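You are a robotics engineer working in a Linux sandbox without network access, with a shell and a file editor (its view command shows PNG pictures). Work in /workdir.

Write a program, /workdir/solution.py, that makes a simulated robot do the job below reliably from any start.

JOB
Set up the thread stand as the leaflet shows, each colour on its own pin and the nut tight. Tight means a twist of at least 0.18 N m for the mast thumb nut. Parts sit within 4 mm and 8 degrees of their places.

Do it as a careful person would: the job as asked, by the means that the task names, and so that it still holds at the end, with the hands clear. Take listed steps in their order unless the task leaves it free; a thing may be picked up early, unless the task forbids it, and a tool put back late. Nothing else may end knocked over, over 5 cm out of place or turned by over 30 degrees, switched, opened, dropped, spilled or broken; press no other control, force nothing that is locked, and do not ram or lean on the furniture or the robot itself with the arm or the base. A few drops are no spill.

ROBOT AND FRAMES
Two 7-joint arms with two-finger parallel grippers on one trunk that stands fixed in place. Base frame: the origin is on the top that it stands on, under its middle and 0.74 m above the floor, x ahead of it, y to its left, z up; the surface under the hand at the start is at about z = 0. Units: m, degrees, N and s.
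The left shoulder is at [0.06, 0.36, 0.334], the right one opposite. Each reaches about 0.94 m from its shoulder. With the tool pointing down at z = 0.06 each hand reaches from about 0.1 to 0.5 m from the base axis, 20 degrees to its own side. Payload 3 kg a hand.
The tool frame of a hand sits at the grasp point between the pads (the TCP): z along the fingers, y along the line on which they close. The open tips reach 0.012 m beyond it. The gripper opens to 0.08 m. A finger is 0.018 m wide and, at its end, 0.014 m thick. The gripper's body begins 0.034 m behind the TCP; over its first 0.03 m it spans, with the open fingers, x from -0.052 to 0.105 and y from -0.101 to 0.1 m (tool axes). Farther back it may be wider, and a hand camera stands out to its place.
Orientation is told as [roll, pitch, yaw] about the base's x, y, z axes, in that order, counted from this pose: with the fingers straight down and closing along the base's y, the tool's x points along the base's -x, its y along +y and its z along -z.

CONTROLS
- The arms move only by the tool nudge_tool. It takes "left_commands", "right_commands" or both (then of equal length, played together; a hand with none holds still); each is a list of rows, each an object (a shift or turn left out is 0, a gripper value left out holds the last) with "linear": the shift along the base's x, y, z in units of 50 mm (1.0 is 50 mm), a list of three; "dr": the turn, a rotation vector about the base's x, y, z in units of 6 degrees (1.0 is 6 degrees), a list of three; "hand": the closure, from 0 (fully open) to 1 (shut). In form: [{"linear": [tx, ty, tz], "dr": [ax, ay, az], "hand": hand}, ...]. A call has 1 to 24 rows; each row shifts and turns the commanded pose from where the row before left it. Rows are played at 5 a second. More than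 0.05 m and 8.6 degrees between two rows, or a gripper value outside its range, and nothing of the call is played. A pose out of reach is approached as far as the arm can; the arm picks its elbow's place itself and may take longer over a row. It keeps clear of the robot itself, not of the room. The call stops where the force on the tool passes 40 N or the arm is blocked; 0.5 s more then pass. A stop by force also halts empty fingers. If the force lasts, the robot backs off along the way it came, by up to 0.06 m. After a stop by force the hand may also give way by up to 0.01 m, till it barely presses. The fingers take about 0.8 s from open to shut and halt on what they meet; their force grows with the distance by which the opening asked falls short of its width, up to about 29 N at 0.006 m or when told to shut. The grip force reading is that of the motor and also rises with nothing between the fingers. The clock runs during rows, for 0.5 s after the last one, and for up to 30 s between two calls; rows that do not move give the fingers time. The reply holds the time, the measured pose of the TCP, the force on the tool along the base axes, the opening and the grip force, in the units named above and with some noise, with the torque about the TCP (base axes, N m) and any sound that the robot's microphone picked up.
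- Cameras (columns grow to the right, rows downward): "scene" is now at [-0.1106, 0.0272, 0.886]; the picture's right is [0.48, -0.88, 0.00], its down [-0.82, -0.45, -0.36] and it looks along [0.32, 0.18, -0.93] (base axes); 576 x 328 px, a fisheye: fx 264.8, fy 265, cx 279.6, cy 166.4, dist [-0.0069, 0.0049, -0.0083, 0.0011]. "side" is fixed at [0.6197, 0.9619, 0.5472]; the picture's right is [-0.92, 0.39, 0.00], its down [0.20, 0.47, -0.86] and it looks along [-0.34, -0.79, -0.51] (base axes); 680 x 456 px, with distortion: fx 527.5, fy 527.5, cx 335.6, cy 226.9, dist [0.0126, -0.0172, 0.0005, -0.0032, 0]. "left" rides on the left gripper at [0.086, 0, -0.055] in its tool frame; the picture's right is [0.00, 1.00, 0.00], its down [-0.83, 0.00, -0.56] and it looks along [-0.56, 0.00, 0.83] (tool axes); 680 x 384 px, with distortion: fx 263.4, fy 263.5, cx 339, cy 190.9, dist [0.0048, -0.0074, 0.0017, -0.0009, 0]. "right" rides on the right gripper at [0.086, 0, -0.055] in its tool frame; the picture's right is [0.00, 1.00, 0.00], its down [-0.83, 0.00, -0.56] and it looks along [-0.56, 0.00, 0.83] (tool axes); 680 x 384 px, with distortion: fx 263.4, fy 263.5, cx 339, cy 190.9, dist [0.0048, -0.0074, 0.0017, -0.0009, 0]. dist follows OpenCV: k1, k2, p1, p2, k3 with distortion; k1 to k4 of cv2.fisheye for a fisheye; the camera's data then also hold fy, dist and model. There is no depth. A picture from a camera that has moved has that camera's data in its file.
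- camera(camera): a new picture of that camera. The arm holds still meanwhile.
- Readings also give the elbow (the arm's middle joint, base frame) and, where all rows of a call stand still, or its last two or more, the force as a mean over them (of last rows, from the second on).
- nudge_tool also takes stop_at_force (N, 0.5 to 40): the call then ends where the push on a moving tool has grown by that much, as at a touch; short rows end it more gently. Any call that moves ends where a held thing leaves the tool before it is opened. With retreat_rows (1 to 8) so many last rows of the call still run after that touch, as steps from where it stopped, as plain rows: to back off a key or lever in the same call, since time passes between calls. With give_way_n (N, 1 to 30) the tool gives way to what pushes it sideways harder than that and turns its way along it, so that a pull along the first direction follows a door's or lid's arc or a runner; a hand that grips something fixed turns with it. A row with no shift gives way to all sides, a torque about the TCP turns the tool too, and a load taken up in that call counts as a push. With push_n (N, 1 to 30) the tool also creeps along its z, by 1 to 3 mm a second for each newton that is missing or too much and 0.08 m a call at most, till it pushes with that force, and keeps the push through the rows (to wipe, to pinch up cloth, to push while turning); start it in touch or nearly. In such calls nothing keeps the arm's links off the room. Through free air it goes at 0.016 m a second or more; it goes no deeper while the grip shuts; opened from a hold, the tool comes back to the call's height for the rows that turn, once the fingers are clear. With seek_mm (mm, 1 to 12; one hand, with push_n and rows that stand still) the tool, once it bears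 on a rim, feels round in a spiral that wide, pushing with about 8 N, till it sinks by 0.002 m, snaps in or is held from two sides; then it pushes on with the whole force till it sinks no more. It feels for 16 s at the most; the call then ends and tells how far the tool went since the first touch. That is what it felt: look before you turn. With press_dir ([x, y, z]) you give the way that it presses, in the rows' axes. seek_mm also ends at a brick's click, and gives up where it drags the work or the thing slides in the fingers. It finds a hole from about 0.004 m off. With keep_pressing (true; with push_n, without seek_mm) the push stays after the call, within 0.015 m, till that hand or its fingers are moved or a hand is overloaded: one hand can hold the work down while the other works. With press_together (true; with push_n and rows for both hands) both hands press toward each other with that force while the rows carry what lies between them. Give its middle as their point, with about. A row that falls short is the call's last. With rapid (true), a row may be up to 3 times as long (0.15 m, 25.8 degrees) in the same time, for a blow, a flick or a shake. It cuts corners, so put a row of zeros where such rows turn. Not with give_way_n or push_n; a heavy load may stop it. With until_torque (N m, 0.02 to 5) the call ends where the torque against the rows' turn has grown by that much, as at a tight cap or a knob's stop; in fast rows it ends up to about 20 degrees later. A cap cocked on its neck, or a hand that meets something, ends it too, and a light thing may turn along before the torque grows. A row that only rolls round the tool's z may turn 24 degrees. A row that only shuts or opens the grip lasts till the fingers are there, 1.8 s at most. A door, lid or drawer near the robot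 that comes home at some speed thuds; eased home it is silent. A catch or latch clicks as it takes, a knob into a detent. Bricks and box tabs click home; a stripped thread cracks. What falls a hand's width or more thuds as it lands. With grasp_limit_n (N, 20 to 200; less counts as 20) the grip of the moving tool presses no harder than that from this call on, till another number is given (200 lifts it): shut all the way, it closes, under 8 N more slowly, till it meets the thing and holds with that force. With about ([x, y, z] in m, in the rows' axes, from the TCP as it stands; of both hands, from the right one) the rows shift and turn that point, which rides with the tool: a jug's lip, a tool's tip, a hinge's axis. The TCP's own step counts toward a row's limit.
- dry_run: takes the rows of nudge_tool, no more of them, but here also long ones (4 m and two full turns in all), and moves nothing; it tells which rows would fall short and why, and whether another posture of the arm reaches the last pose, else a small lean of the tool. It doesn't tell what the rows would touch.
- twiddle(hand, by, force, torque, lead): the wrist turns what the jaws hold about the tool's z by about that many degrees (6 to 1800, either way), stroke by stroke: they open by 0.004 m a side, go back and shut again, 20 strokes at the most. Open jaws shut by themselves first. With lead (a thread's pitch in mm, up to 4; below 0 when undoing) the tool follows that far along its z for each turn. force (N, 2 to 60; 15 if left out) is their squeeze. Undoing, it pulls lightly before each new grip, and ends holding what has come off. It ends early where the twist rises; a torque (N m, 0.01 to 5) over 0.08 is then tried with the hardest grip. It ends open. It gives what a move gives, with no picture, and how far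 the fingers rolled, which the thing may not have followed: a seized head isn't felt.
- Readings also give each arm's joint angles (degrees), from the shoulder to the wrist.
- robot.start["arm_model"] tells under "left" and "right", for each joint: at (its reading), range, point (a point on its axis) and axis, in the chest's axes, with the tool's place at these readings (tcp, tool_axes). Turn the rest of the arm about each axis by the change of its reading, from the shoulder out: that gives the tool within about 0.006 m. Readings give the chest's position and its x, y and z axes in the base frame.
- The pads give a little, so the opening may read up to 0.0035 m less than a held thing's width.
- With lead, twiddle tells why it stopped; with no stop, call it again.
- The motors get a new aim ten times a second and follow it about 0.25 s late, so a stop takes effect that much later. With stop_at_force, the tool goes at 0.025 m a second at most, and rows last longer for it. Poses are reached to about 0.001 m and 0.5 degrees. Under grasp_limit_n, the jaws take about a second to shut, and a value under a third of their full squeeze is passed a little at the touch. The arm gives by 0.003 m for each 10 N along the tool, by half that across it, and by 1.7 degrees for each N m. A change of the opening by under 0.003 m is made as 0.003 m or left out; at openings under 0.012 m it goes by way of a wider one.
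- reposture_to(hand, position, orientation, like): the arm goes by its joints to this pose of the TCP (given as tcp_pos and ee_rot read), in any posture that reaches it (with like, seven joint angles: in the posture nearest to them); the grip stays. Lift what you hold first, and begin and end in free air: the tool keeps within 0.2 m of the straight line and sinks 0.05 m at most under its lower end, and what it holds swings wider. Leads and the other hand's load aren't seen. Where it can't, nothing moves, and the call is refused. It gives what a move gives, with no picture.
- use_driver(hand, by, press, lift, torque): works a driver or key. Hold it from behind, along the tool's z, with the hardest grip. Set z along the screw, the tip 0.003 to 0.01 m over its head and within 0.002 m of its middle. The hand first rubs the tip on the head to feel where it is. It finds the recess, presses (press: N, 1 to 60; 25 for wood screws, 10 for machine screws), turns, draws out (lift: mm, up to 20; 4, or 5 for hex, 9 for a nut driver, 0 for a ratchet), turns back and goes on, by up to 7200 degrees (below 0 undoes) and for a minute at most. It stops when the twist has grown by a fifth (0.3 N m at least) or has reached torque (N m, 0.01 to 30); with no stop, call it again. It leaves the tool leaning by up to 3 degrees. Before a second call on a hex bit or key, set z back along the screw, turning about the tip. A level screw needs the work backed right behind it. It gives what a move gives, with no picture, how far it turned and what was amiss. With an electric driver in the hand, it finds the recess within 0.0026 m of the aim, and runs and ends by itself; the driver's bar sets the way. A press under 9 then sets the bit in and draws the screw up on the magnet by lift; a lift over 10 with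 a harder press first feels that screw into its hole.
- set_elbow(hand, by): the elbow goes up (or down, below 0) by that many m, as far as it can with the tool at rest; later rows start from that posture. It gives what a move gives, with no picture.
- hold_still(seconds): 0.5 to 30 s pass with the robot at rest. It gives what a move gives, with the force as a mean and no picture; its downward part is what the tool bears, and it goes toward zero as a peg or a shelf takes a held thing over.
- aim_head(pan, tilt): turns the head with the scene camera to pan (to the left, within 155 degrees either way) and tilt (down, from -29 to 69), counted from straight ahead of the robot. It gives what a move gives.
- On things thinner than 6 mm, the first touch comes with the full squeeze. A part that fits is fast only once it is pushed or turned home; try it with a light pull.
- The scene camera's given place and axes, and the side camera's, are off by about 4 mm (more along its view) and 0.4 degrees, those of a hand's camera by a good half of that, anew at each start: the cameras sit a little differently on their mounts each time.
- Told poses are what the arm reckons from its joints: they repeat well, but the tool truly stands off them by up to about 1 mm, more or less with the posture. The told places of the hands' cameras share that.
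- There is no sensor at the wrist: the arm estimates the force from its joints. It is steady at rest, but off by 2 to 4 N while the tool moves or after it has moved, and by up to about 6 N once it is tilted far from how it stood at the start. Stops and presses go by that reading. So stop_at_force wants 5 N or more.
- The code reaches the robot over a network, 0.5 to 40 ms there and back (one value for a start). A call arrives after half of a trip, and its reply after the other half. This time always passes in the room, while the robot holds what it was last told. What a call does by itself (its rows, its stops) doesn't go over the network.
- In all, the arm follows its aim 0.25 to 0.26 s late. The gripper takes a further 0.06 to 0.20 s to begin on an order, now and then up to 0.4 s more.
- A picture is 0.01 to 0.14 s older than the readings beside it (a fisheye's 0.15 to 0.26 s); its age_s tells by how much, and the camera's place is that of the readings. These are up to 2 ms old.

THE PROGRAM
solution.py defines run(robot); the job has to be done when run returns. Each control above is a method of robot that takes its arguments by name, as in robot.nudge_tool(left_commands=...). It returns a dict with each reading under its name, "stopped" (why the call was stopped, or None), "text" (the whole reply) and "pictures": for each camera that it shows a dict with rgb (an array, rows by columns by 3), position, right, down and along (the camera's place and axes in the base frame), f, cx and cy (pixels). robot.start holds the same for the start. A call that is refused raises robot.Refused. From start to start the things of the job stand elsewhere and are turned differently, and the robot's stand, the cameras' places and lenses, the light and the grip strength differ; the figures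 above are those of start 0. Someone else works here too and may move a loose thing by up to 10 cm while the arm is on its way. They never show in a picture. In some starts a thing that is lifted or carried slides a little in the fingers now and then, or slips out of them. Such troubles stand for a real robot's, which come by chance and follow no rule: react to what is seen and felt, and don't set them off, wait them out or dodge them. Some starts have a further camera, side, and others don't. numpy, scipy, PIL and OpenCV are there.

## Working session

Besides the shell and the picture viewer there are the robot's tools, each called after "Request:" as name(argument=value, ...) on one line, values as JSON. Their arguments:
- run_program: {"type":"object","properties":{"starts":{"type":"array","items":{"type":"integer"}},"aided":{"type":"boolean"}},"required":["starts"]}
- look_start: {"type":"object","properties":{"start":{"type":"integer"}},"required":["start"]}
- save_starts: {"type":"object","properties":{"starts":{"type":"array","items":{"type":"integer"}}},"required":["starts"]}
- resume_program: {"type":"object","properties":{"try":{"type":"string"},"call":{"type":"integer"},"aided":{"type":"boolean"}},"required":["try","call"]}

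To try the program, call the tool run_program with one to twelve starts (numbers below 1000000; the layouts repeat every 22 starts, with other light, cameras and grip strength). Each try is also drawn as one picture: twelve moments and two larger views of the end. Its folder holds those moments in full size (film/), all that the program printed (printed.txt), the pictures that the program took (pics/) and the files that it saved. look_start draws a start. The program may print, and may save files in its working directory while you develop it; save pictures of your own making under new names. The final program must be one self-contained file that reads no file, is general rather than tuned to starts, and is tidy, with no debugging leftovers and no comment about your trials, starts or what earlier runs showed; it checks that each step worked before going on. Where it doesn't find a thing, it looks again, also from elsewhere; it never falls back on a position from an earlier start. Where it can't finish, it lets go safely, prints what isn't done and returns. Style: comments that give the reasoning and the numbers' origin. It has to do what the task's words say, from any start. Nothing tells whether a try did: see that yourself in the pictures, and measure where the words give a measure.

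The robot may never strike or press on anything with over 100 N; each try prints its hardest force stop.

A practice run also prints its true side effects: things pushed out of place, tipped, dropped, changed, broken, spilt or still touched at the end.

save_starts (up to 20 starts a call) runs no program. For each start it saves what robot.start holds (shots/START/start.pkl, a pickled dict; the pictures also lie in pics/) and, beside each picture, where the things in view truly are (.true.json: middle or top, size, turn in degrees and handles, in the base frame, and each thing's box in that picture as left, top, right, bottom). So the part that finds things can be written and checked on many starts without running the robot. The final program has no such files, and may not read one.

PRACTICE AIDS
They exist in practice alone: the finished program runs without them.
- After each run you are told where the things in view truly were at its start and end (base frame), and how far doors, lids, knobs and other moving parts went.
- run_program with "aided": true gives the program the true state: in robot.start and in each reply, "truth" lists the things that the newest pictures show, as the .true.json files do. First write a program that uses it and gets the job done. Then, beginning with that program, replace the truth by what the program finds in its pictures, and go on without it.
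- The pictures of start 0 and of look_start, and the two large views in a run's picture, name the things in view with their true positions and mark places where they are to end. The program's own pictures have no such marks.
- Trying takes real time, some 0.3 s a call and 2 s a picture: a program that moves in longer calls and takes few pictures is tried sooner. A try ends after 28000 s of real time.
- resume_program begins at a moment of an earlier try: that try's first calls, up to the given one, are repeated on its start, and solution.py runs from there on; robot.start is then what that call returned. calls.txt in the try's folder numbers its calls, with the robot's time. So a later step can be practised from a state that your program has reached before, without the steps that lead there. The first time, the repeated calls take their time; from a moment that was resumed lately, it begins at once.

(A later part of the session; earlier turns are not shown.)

View /workdir/pics/m.png

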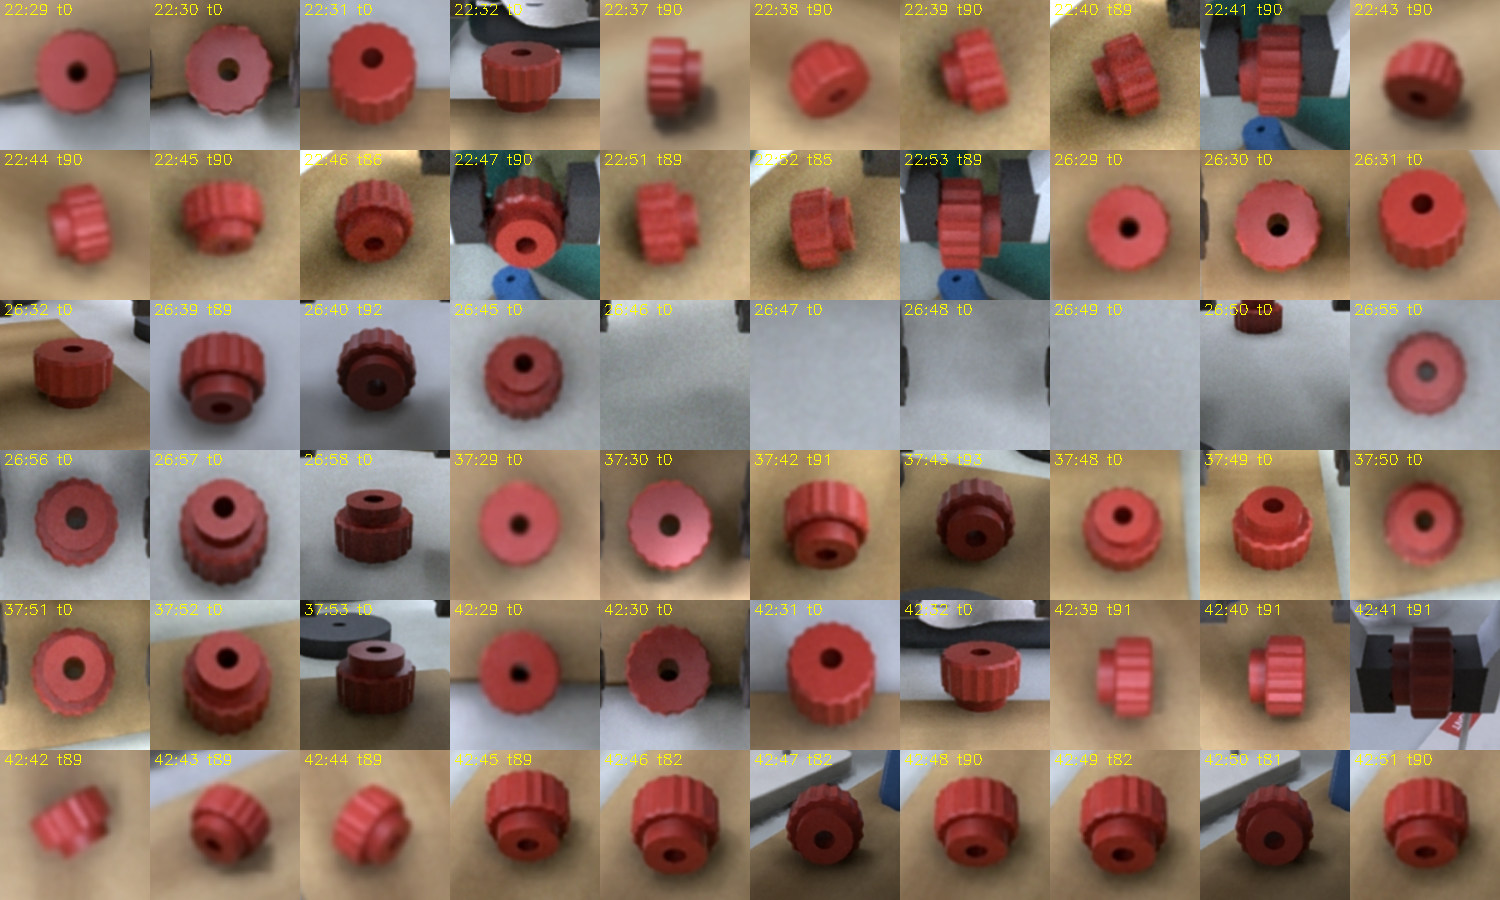

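```bash
cd /workdir/dev; export OMP_NUM_THREADS=1 PYTHONPATH=$PYTHONPATH:.; sed -n 1,95p src/2_shapes.py; sed -n 95,249p src/3_vision.py
```

```text
# -------------------------------------------------------------------- shapes

class Shape:
    """The drawing of a part, in mm, standing on z = 0 as it does on the stand.

    It gives the edges that a camera sees, solids that hide or block things,
    spots where the part shows its colour, and points that outline its bulk.
    """

    def __init__(self, name, colour):
        self.name, self.colour = name, colour
        self.points, self.tangents = np.zeros((0, 3)), np.zeros((0, 3))
        self.spots, self.bulk = np.zeros((0, 3)), np.zeros((0, 3))
        self.rounds, self.solids = [], []

    @property
    def height(self):
        return self.bulk[:, 2].max()

    @property
    def radius(self):
        return np.hypot(*self.bulk[:, :2].T).max()

    @staticmethod
    def circle(radius, z, at=(0, 0), count=None):
        count = count or int(np.clip(radius * 1.6, 10, 36))
        angles = np.arange(count) * 2 * np.pi / count
        out = np.c_[np.cos(angles), np.sin(angles), np.zeros(count)]
        return (radius * out + [*at, z]) * MM, np.cross(UP, out)

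    def add(self, points, tangents):
        self.points, self.tangents = np.r_[self.points, points], np.r_[self.tangents, tangents]
        return self

    def ring(self, radius, z, at=(0, 0)):
        return self.add(*self.circle(radius, z, at))

    def line(self, start, end):
        span = np.subtract(end, start)
        count = int(np.clip(np.linalg.norm(span) / 7, 5, 12))  # short edges tell where a long part ends
        shares = (np.arange(count)[:, None] + 1) / (count + 1)  # corners are blurred: left out
        return self.add((start + shares * span) * MM, np.tile(unit(span), (count, 1)))

    @staticmethod
    def corners(half_x, half_y, z, at=(0, 0), degrees=0):
        flat = np.array([[1, 1, 0], [-1, 1, 0], [-1, -1, 0], [1, -1, 0]]) * [half_x, half_y, 0]
        return flat @ about_z(degrees * DEG).T + [*at, z]

    def oblong(self, *size, **where):
        corners = self.corners(*size, **where)
        for start, end in zip(corners, np.roll(corners, 1, axis=0)):
            self.line(start, end)
        return self

    def round(self, r0, z0, r1, z1, at=(0, 0), rims=(0, 1)):
        self.rounds.append(np.array([r0, z0, r1, z1, *at]) * MM)
        self.solids.append(frustum(r0 * MM, z0 * MM, r1 * MM, z1 * MM, np.array(at) * MM))
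        for share in np.linspace(0, 1, 2 + int((z1 - z0) / 12)):
            radius = r0 + share * (r1 - r0)
            self.bulk = np.r_[self.bulk, self.circle(radius, z0 + share * (z1 - z0), at, 12)[0]]
        for rim in rims:
            self.ring(*((r0, z0), (r1, z1))[rim], at)
        return self

    def block(self, half_x, half_y, z0, z1, degrees=0, rims=(0, 1)):
        solid = box(np.array([-half_x, -half_y, z0]) * MM, np.array([half_x, half_y, z1]) * MM)
        self.solids.append(placed(solid, pose(axes=about_z(degrees * DEG))))
        for z in np.linspace(z0, z1, 2 + int((z1 - z0) / 12)):
            for reach in np.linspace(half_x, 0, 1 + int(half_x / 12), endpoint=False):
                self.bulk = np.r_[self.bulk, self.corners(reach, half_y, z, degrees=degrees) * MM]
        if z1 - z0 > 10:
            for foot in self.corners(half_x, half_y, z0, degrees=degrees):
                self.line(foot, foot + [0, 0, z1 - z0])
        for rim in rims:
            self.oblong(half_x, half_y, (z0, z1)[rim], degrees=degrees)
        return self

    def paint(self, *circles):
        self.spots = np.concatenate([self.spots] + [self.circle(*c, count=8)[0] for c in circles])
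        return self

    def squeezed(self, width, across):
        """The drawing of a soft part that is narrowed to a width (m) in a direction."""
        shape, warp = copy(self), np.eye(3) - np.outer(across, across) * (1 - width / np.ptp(self.points @ across))
        shape.points, shape.tangents, shape.spots = self.points @ warp, unit(self.tangents @ warp), self.spots @ warp
        shape.rounds, shape.solids = [], [solid @ np.linalg.inv(pose(axes=warp)) for solid in self.solids]
        return shape

    def edges(self, eye):
        """Points and tangents of the creases, and of the round bodies' outlines from the eye."""
        points, tangents = [self.points], [self.tangents]
        for r0, z0, r1, z1, x, y in self.rounds:
            level = r0 + (r1 - r0) * (eye[2] - z0) / (z1 - z0)  # the radius at the eye's height
            away = np.hypot(eye[0] - x, eye[1] - y)
            if abs(level) >= away or z1 - z0 < 8 * MM:
        bend = np.minimum((before - 2 * here + after)[pick], -1e-6)
        offsets = steps[best] + np.clip(0.25 * (before - after)[pick] / bend, -0.5, 0.5)
        return offsets, ramp(clear[pick], 0.25, 1)

    def search_layers(self):
        """Maps of the edges in each direction, followed by maps of the parts' colours."""
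        if self.layers is None:
            image = cv2.GaussianBlur(self.image, (0, 0), 0.6)
            dy, dx = np.gradient(image, axis=(0, 1))
            bright = self.clear_step(image)
            xx, xy, yy = (dx * dx).sum(2), (dx * dy).sum(2), (dy * dy).sum(2)
            slopes = [np.sqrt(np.maximum(c * c * xx + 2 * c * s * xy + s * s * yy, 0)) / bright
                      for c, s in zip(np.cos(np.arange(BINS) * np.pi / BINS), np.sin(np.arange(BINS) * np.pi / BINS))]
            layers = []
            for index, slope in enumerate(slopes):
                edge = ramp(slope - 1.2 * slopes[index - BINS // 2], 0.2, 1).astype(np.float32)
                edge = cv2.GaussianBlur(edge, (0, 0), 0.7)
                layers.append(edge - 0.5 * cv2.blur(edge, (15, 15)))  # clutter matches anything
            layers += [likeness(image, colour, self.light) for colour in COLOURS]
            self.layers = np.array(layers, np.float16)
        return self.layers


COLOURS = ('red', 'blue', 'dark', 'pale')


def likeness(rgb, colour, light):
    """0 to 1. Ratios are used, with room for casts of 15 %; light is the bright table's level."""
    red, green, blue = np.moveaxis(rgb, -1, 0)
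    if colour == 'red':  # wood has red - green = green - blue
        return ramp((red - 2 * green + blue) / (red + green + 20), 0.06, 0.16) * ramp(red / (green + 5), 1.1, 1.3)
    if colour == 'blue':
        return ramp((blue - (red + green) / 2) / (blue + 20), 0.12, 0.25)
    grey = ramp((rgb.max(axis=-1) - rgb.min(axis=-1)) / (rgb.max(axis=-1) + 30), 0.42, 0.28)
    level = rgb.mean(axis=-1) / light
    return grey * (ramp(level, 0.95, 0.7) if colour == 'dark' else ramp(level, 0.25, 0.45))


def slide(view, part, reach, step):
    """Scores of the part's match at level shifts of up to reach from its place."""
    layers, to_camera = view.search_layers(), inverse(view.pose)
    line = np.arange(-reach, reach + step / 2, step)
    shifts = np.stack(np.meshgrid(line, line, [0]), axis=-1).reshape(-1, 3)
    moves = (shifts @ to_camera[:3, :3].T).astype(np.float32)

    def read(points, layer, moves):
        local = carry(to_camera, points).astype(np.float32)[:, None] + moves
        depth = np.maximum(local[..., 2], 1e-3)
        u, v = (local[..., k] / depth * np.float32(view.focal[k]) + np.float32(view.centre[k] + 0.5) for k in (0, 1))
        inside = (u > 3) & (v > 3) & (u < view.size[0] - 3) & (v < view.size[1] - 3)
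        index = (layer * view.size[1] + v.astype(int)) * view.size[0] + u.astype(int)
        values = layers.ravel()[index * inside] * inside
        return values.sum(axis=0, dtype=float) / np.maximum(inside.sum(axis=0), max(1, 0.7 * len(points)))

    scores = np.ones(len(shifts))
    if part.shape.colour:
        spots = carry(part.pose, part.shape.spots)
        spots = spots[~hidden(spots, view.pose[:3, 3], part.solids())]
        if len(spots):
            scores = ramp(read(spots, BINS + COLOURS.index(part.shape.colour), moves), 0.2, 0.7)
    likely = scores > 0.5
    if likely.any():
        points, normals = view.outline(part)
        bins = np.round(np.arctan2(normals[:, 1], normals[:, 0]) / np.pi * BINS).astype(int) % BINS
        every = 1 + len(points) // 90
        scores[likely] *= read(points[::every], bins[::every, None], moves[likely])
    return shifts, scores * likely


def matches(part, view, reach, solids):
    """Seen edge points of the part, their normals, offsets to the picture's edges, and clearness."""
    points, normals = view.outline(part)
    seen = view.sees(points, solids)
    points, normals = points[seen], normals[seen]
    if len(points) == 0:
        return points, normals, np.zeros(0), np.zeros(0), 0.0
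    pixels = view.pixels(carry(inverse(view.pose), points))
    return (points, normals, *view.find_edges(pixels, normals, reach), seen.mean())


def in_the_way(part, view, others):
    """The solids of those other parts that may hide some of this one."""
    eye = view.pose[:3, 3]

    def cone_of(thing):
        line = thing.middle - eye
        size = np.hypot(thing.shape.radius, thing.shape.height / 2) * 1.2
        return unit(line), np.arcsin(min(1, size / np.linalg.norm(line)))

    line, width = cone_of(part)
    cones = [(other, *cone_of(other)) for other in others if other is not part]
    return solids_of([other for other, to, wide in cones if angle_between(line, to) < width + wide])


def fit(part, views, others, spread, reaches=(4, 3, 2, 2), prior=None, camera=None):
    """Move the part (and a camera's offset, if one is given) till its edges lie on the pictures'.

    spread holds how far the part may stray from the prior pose: three shifts
    and three turns, in the base's axes or, after a matrix, in that one's.
    """
    prior = part.pose.copy() if prior is None else prior
    axes = np.kron(np.eye(2), spread[0] if len(spread) == 2 else np.eye(3))
    stiff = np.zeros((13, 13))
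    stiff[:6, :6] = axes / np.array(spread[1] if len(spread) == 2 else spread) ** 2 @ axes.T
    stiff[6:12, 6:12] = np.diag(1 / np.repeat([3 * MM, 0.3 * DEG], 3) ** 2)  # the told error of a mount
    # Round edges make a part seem up to 0.3 mm larger or smaller; that must not pass for a change of distance.
    stiff[12, 12] = (max(part.shape.radius, part.shape.height / 2) / (0.3 * MM)) ** 2
    screens = [in_the_way(part, view, others) for view in views]
    for reach in reaches:
        rows, errors, weights = [np.zeros((0, 13))], [np.zeros(0)], [np.zeros(0)]
        for view, solids in zip(views, screens):
            points, normals, offsets, clear, _ = matches(part, view, reach, solids)
            frame = view.pose
            local = carry(inverse(frame), points)
            pull = normals * view.focal / local[:, 2:]
            pull = np.c_[pull, -(pull * local[:, :2]).sum(axis=1) / local[:, 2]]  # pixels for each m
            outer = pull @ frame[:3, :3].T
            mount = -np.c_[pull, np.cross(local, pull)] * (view.camera is camera)
            swell = (outer * (points - part.middle)).sum(axis=1)
            rows.append(np.c_[outer, np.cross(points - part.pose[:3, 3], outer), mount, swell])
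            errors.append(offsets)
            # Errors of about 0.3 px are shared along an edge: a view counts as 25 points at most.
            weights.append(clear / 0.3 ** 2 / max(1, clear.sum() / 25))
        rows, errors, weights = map(np.concatenate, (rows, errors, weights))
        strayed = np.r_[part.pose[:3, 3] - prior[:3, 3], turn_of(part.pose[:3, :3] @ prior[:3, :3].T),
                        camera.offset if camera else np.zeros(6), 0]
        step = np.zeros(13)
        for scale in reach * np.array([0.6, 0.35, 0.25, 0.2, 0.2]):
            robust = rows.T * (weights / (1 + ((errors - rows @ step) / scale) ** 2))
            step = np.linalg.solve(robust @ rows + stiff, robust @ errors - stiff @ strayed)
        part.pose = pose(part.pose[:3, 3] + step[:3], turn(step[3:6]) @ part.pose[:3, :3])
        if camera:
            camera.offset = camera.offset + step[6:12]


def support(part, views, others, slack=0.8):
    """The share of the part's visible edges that the pictures confirm within slack pixels,
    lowered where its colour is wrong; and how much of it they show, in whole views."""
    scores, shares, tints = [], [], []
    for view in views:
        solids = in_the_way(part, view, others)
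        _, _, offsets, clear, share = matches(part, view, 2, solids)
        if share < 0.15:
            continue
        scores.append(np.mean(clear * ramp(abs(offsets), 1.5 * slack, 0.5 * slack)))
        shares.append(share)
        if part.shape.colour:
            spots = carry(part.pose, part.shape.spots)
            spots = spots[view.sees(spots, np.r_[solids, part.solids()])]
            tints.extend(likeness(view.colours(spots), part.shape.colour, view.light))
    if not scores:
        return 0.0, 0.0
    return np.average(scores, weights=shares) * (ramp(np.mean(tints), 0.1, 0.6) if tints else 1), sum(shares)
```

```bash
cd /workdir; ls; ls dev; wc -l dev/src/*.py
```

```text
dev
pics
runs
shots
solution.py
start0
truth.py
base.py
blind1.py
build.py
chain.py
dbg.py
drop.py
ed.py
fake.py
flip_extra.py
key.sh
kin.py
lay
lib.py
lint.py
mc.py
mkres.py
mkres2.py
mont.py
off0.pkl
offl.py
par.pkl
par2.pkl
room.py
s1.py
s2.py
s3.py
s4.py
shapefit.py
solution_044.py
src
src_044
t1.py
t10.py
t11.py
t12.py
t13.py
t14.py
t15.py
t2.py
t3.py
t4.py
t5.py
t6.py
t7.py
t8.py
t9.py
tools.py
   136 dev/src/1_geom.py
   180 dev/src/2_shapes.py
   249 dev/src/3_vision.py
   154 dev/src/4_search.py
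   133 dev/src/5_arm.py
   255 dev/src/6_room.py
   174 dev/src/7_grips.py
   191 dev/src/8_rig.py
   262 dev/src/9a_watch.py
   437 dev/src/9b_job.py
  2171 total
```

```bash
cd /workdir/dev; cat src/2_shapes.py; cat tools.py
```

```text
# -------------------------------------------------------------------- shapes

class Shape:
    """The drawing of a part, in mm, standing on z = 0 as it does on the stand.

    It gives the edges that a camera sees, solids that hide or block things,
    spots where the part shows its colour, and points that outline its bulk.
    """

    def __init__(self, name, colour):
        self.name, self.colour = name, colour
        self.points, self.tangents = np.zeros((0, 3)), np.zeros((0, 3))
        self.spots, self.bulk = np.zeros((0, 3)), np.zeros((0, 3))
        self.rounds, self.solids = [], []

    @property
    def height(self):
        return self.bulk[:, 2].max()

    @property
    def radius(self):
        return np.hypot(*self.bulk[:, :2].T).max()

    @staticmethod
    def circle(radius, z, at=(0, 0), count=None):
        count = count or int(np.clip(radius * 1.6, 10, 36))
        angles = np.arange(count) * 2 * np.pi / count
        out = np.c_[np.cos(angles), np.sin(angles), np.zeros(count)]
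        return (radius * out + [*at, z]) * MM, np.cross(UP, out)

    def add(self, points, tangents):
        self.points, self.tangents = np.r_[self.points, points], np.r_[self.tangents, tangents]
        return self

    def ring(self, radius, z, at=(0, 0)):
        return self.add(*self.circle(radius, z, at))

    def line(self, start, end):
        span = np.subtract(end, start)
        count = int(np.clip(np.linalg.norm(span) / 7, 5, 12))  # short edges tell where a long part ends
        shares = (np.arange(count)[:, None] + 1) / (count + 1)  # corners are blurred: left out
        return self.add((start + shares * span) * MM, np.tile(unit(span), (count, 1)))

    @staticmethod
    def corners(half_x, half_y, z, at=(0, 0), degrees=0):
        flat = np.array([[1, 1, 0], [-1, 1, 0], [-1, -1, 0], [1, -1, 0]]) * [half_x, half_y, 0]
        return flat @ about_z(degrees * DEG).T + [*at, z]

    def oblong(self, *size, **where):
        corners = self.corners(*size, **where)
        for start, end in zip(corners, np.roll(corners, 1, axis=0)):
            self.line(start, end)
        return self

    def round(self, r0, z0, r1, z1, at=(0, 0), rims=(0, 1)):
        self.rounds.append(np.array([r0, z0, r1, z1, *at]) * MM)
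        self.solids.append(frustum(r0 * MM, z0 * MM, r1 * MM, z1 * MM, np.array(at) * MM))
        for share in np.linspace(0, 1, 2 + int((z1 - z0) / 12)):
            radius = r0 + share * (r1 - r0)
            self.bulk = np.r_[self.bulk, self.circle(radius, z0 + share * (z1 - z0), at, 12)[0]]
        for rim in rims:
            self.ring(*((r0, z0), (r1, z1))[rim], at)
        return self

    def block(self, half_x, half_y, z0, z1, degrees=0, rims=(0, 1)):
        solid = box(np.array([-half_x, -half_y, z0]) * MM, np.array([half_x, half_y, z1]) * MM)
        self.solids.append(placed(solid, pose(axes=about_z(degrees * DEG))))
        for z in np.linspace(z0, z1, 2 + int((z1 - z0) / 12)):
            for reach in np.linspace(half_x, 0, 1 + int(half_x / 12), endpoint=False):
                self.bulk = np.r_[self.bulk, self.corners(reach, half_y, z, degrees=degrees) * MM]
        if z1 - z0 > 10:
            for foot in self.corners(half_x, half_y, z0, degrees=degrees):
                self.line(foot, foot + [0, 0, z1 - z0])
        for rim in rims:
            self.oblong(half_x, half_y, (z0, z1)[rim], degrees=degrees)
        return self

    def paint(self, *circles):
        self.spots = np.concatenate([self.spots] + [self.circle(*c, count=8)[0] for c in circles])
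        return self

    def squeezed(self, width, across):
        """The drawing of a soft part that is narrowed to a width (m) in a direction."""
        shape, warp = copy(self), np.eye(3) - np.outer(across, across) * (1 - width / np.ptp(self.points @ across))
        shape.points, shape.tangents, shape.spots = self.points @ warp, unit(self.tangents @ warp), self.spots @ warp
        shape.rounds, shape.solids = [], [solid @ np.linalg.inv(pose(axes=warp)) for solid in self.solids]
        return shape

    def edges(self, eye):
        """Points and tangents of the creases, and of the round bodies' outlines from the eye."""
        points, tangents = [self.points], [self.tangents]
        for r0, z0, r1, z1, x, y in self.rounds:
            level = r0 + (r1 - r0) * (eye[2] - z0) / (z1 - z0)  # the radius at the eye's height
            away = np.hypot(eye[0] - x, eye[1] - y)
            if abs(level) >= away or z1 - z0 < 8 * MM:
                continue
            count = int(np.clip((z1 - z0) / (5 * MM), 2, 14))
            shares = (np.arange(count)[:, None] + 1) / (count + 1)
            for side in (-1, 1):
                angle = np.arctan2(eye[1] - y, eye[0] - x) + side * np.arccos(level / away)
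                out = np.array([np.cos(angle), np.sin(angle), 0])
                span = (r1 - r0) * out + (z1 - z0) * UP
                points.append(r0 * out + [x, y, z0] + shares * span)
                tangents.append(np.tile(unit(span), (count, 1)))
        return np.concatenate(points), np.concatenate(tangents)


# The sizes were measured on the parts, by fitting these drawings to close pictures.
PIN_PITCH, PIN_TOP, PLATE_TOP = 58, 90, 14
LABEL_X = -83  # the base's x runs from its FRONT label to its back


def draw_base():
    shape = Shape('base', 'red').oblong(13, 27, PLATE_TOP, at=(LABEL_X, 0))
    shape.spots = np.concatenate([Shape.corners(9.5, y, PLATE_TOP, at=(LABEL_X, 0)) for y in (8, 22)]) * MM
    shape.solids.append(box([-0.099, -0.099, 0], [0.099, 0.099, 12.5 * MM]))
    shape.block(13.3, 13.3, PLATE_TOP, 44, degrees=45, rims=(0,))  # the mast's socket
    shape.oblong(13.3, 13.3, 45.8, degrees=45).oblong(7.25, 7.25, 42.7, degrees=45)
    for quarter in range(4):
        axes = about_z(quarter * np.pi / 2)
        shape.line(axes @ [99.3, -69, 13], axes @ [99.3, 69, 13])
        points, tangents = Shape.circle(30.3, 13, (69, 69), 20)
        shape.add(points[1:5] @ axes.T, tangents[1:5] @ axes.T)
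        shape.round(3, PLATE_TOP, 3, PIN_TOP - 2, (axes @ [PIN_PITCH, PIN_PITCH, 0])[:2], rims=())
    return shape


def draw_mast():
    shape = Shape('mast', None).block(6.8, 6.8, 0, 176.3).block(4.9, 4.9, 176.3, 203.3, rims=(1,))
    return shape.round(2.9, 203.3, 2.9, 220, rims=())


def draw_arm():
    shape = Shape('guide arm', 'dark').block(93.5, 9.9, 0, 6.2, rims=(1,)).oblong(5.3, 5.3, 6.2)
    for x in (-82, 82):  # the eyelets
        shape.ring(6.1, 6.5, (x, 0)).ring(2.7, 6.5, (x, 0))
    return shape.paint((5, 6.2, (-60, 0)), (5, 6.2, (60, 0)))


BASE, MAST, ARM = draw_base(), draw_mast(), draw_arm()
PAD = Shape('pad', 'dark').round(29, 0, 29, 10).ring(3.8, 10).ring(3.8, 0).paint((20, 10), (20, 0))
HOLDER = (Shape('holder', 'blue').round(20.9, 0, 15, 50).ring(3.1, 50).ring(3.1, 0)
          .paint((9, 50), (18, 25), (12, 0)))
CONE = (Shape('cone', 'pale').round(27.8, 0, 26.4, 11, rims=(0,)).round(30.8, 11, 22.5, 99)
        .round(22.5, 99, 14.5, 104, rims=(1,)).round(14.5, 104, 13, 118, rims=(1,))
        .ring(10, 118).paint((11.5, 118), (13.8, 111)))
SPACER = (Shape('spacer', 'pale').round(12, 0, 12, 18).ring(7.4, 18).ring(7.4, 0)
          .paint((9.7, 18), (12, 9), (9.7, 0)))
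NUT = (Shape('nut', 'red').round(7.8, 0, 7.8, 6, rims=(0,)).round(12.8, 6, 12.8, 16.8, rims=(0,))
       .ring(11.6, 17.3).ring(3.1, 17.3).ring(3.1, 0).paint((8, 17.3), (12.5, 11), (10, 6)))
# The wooden socket in which the mast is kept; it is fixed to the workplace.
RACK = Shape("mast's rest", None).block(13.5, 13.5, 0, 30)
BIN = Shape('bin', None).block(155, 99, 0, 80)


class Part:
    def __init__(self, shape, frame):
        self.shape, self.pose = shape, frame
        self.score = 0.0  # how well the last pictures bore it out
        self.tints = []  # a cone's thread, as each picture showed it

    @property
    def middle(self):
        return self.pose[:3, 3] + self.pose[:3, 2] * self.shape.height / 2

    def solids(self):
        return placed(self.shape.solids, self.pose)


def solids_of(parts):
    return np.concatenate([NO_SOLIDS] + [part.solids() for part in parts])


def finger_solids(gap):
    """In the tool's frame: 14 mm thick at the tips, 26 mm at the palm; 1 mm is added round them."""
    finger = box([-0.011, gap / 2 - MM, -0.06], [0.011, 0.1, 0.013])
    finger[6] = np.array([0, 1, 0.26, -gap / 2 - 0.0185]) / np.hypot(1, 0.26)
    return np.array([finger, finger * [1, -1, 1, 1]])


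import pickle,sys,time
sys.path.insert(0,'/workdir/dev');sys.path.insert(0,'/workdir')
from lib import *
from mont import mont
np.set_printoptions(precision=1,suppress=True,linewidth=170)
MOUNT=pose([.086,0,-.055],turn(turn_of(np.c_[[0,1,0],[-.83,0,-.56],[-.56,0,.83]])))
def view(run,name,cam,gap=.08):
    p=pickle.load(open(f'/workdir/runs/{run}/{name}.pkl','rb'))[0]
    told=pose(p['position'],turn(turn_of(np.c_[p['right'],p['down'],p['along']])))
    return View(p,cam,told@inverse(MOUNT),gap)
def P(shape,x,y,z=0,yaw=0): return Part(shape,pose(np.array([x,y,z])*MM,about_z(yaw*DEG)))
def desc(p): return f"{p.shape.name} {(p.pose[:3,3]*1e3)} tilt {tilt(p.pose)/DEG:.1f} yaw {heading(p.pose)/DEG:.1f}"
def overlay(v,parts,others=(),size=330,crop=True):
    uvs=[];cols=[]
    for p in parts:
        pts,n,off,cl,sh=matches(p,v,2,in_the_way(p,v,list(others)+list(parts)))
        if len(pts): uvs.append(v.pixels(carry(inverse(v.pose),pts)));cols+= [(0,255,0) if c>.5 and abs(o)<.8 else (0,0,255) for o,c in zip(off,cl)]
    uv=np.concatenate(uvs) if uvs else np.zeros((0,2))
    if crop and len(uv):
        c=(uv.min(0)+uv.max(0))/2; sc=size/((uv.max(0)-uv.min(0)).max()*1.15+10); sz=(size,size)
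    else: c=np.array([340,192]);sc=1;sz=(680,384)
    A=np.array([[-sc,0,sz[0]/2+sc*c[0]],[0,-sc,sz[1]/2+sc*c[1]]])
    im=cv2.warpAffine(np.clip(v.image,0,255).astype(np.uint8)[...,::-1].copy(),A,sz,flags=cv2.INTER_CUBIC)
    for a,col in zip(uv@A[:,:2].T+A[:,2],cols): cv2.circle(im,tuple(np.round(a*16).astype(int)),16 if crop else 8,col,-1,cv2.LINE_AA,4)
    return im
def save(ims,cols,labels=None): mont(ims,cols,'/workdir/pics/m.png',labels)
import glob,re
SH={s.name:s for s in (BASE,MAST,ARM,PAD,HOLDER,CONE,SPACER,NUT)}
class Run:
    """Looks of a try made with dbg.py: r=Run('016_start4'); v,parts,load,L=r[19]"""
    def __init__(s,name):
        s.dir=glob.glob(f'/workdir/runs/{name}*')[0];s.L={};f=open(s.dir+'/looks.pkl','rb')
        try:
            while True: l=pickle.load(f);s.L[l['n']]=l
        except EOFError: pass
        s.files=sorted((p for p in glob.glob(s.dir+'/pics/*.png') if not p.split('/')[-1].startswith('000')),key=lambda p:int(p.split('/')[-1].split('_')[0]));s.cams={h:Camera() for h in HANDS}
    def __getitem__(s,n):
        l=s.L[n];cam=s.cams[l['hand']];cam.offset=l['offset'].copy();cam.gains=l['gains']
        v=View(dict(l['pic'],rgb=cv2.imread(s.files[n-1])[...,::-1].copy()),cam,l['tool'],l['gap']);v.n=n
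        parts=[Part(SH[a],p) for a,p,_ in l['parts']];load=next((p for p,x in zip(parts,l['parts']) if x[2]),None)
        return v,parts,load,l
def world_of(r,n):
    """World as it was at look n of a Run."""
    s=int(r.dir.split('start')[-1]);w=World(pickle.load(open(f'/workdir/shots/{s%22}/start.pkl','rb')))
    first=next(k for k in sorted(r.L) if any(a=='mast' for a,_,_ in r.L[k]['parts']))
    w.furnish([Part(MAST,p) for a,p,_ in r.L[first]['parts'] if a=='mast'][0]);w.parts=r[n][1];return w
def calibrated(r,ns):
    vs=[r[n][0] for n in ns]
    for h in HANDS: r.cams[h].offset=[l for l in r.L.values() if l['hand']==h][-1]['offset'].copy()
    return vs
def job_at(r,n):
    """A Job without a robot, as it was at look n; parts within 8 mm of a seat count as seated."""
    j=Job.__new__(Job);j.world=world_of(r,n);j.steps=leaflet();j.seats=[a for b in j.steps for a in b];j.cameras=r.cams
    j.load=next((p for p,x in zip(j.world.parts,r.L[n]['parts']) if x[2]),None)
    for s in j.seats:
        if j.known(s.carrier):
            s.part=next((p for p in j.known(s.shape) if p is not j.load and np.linalg.norm((p.pose-j.place_of(s))[:3,3])<.008),None)
    return j

def heading(frame): return np.arctan2(frame[1, 0], frame[0, 0])
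```

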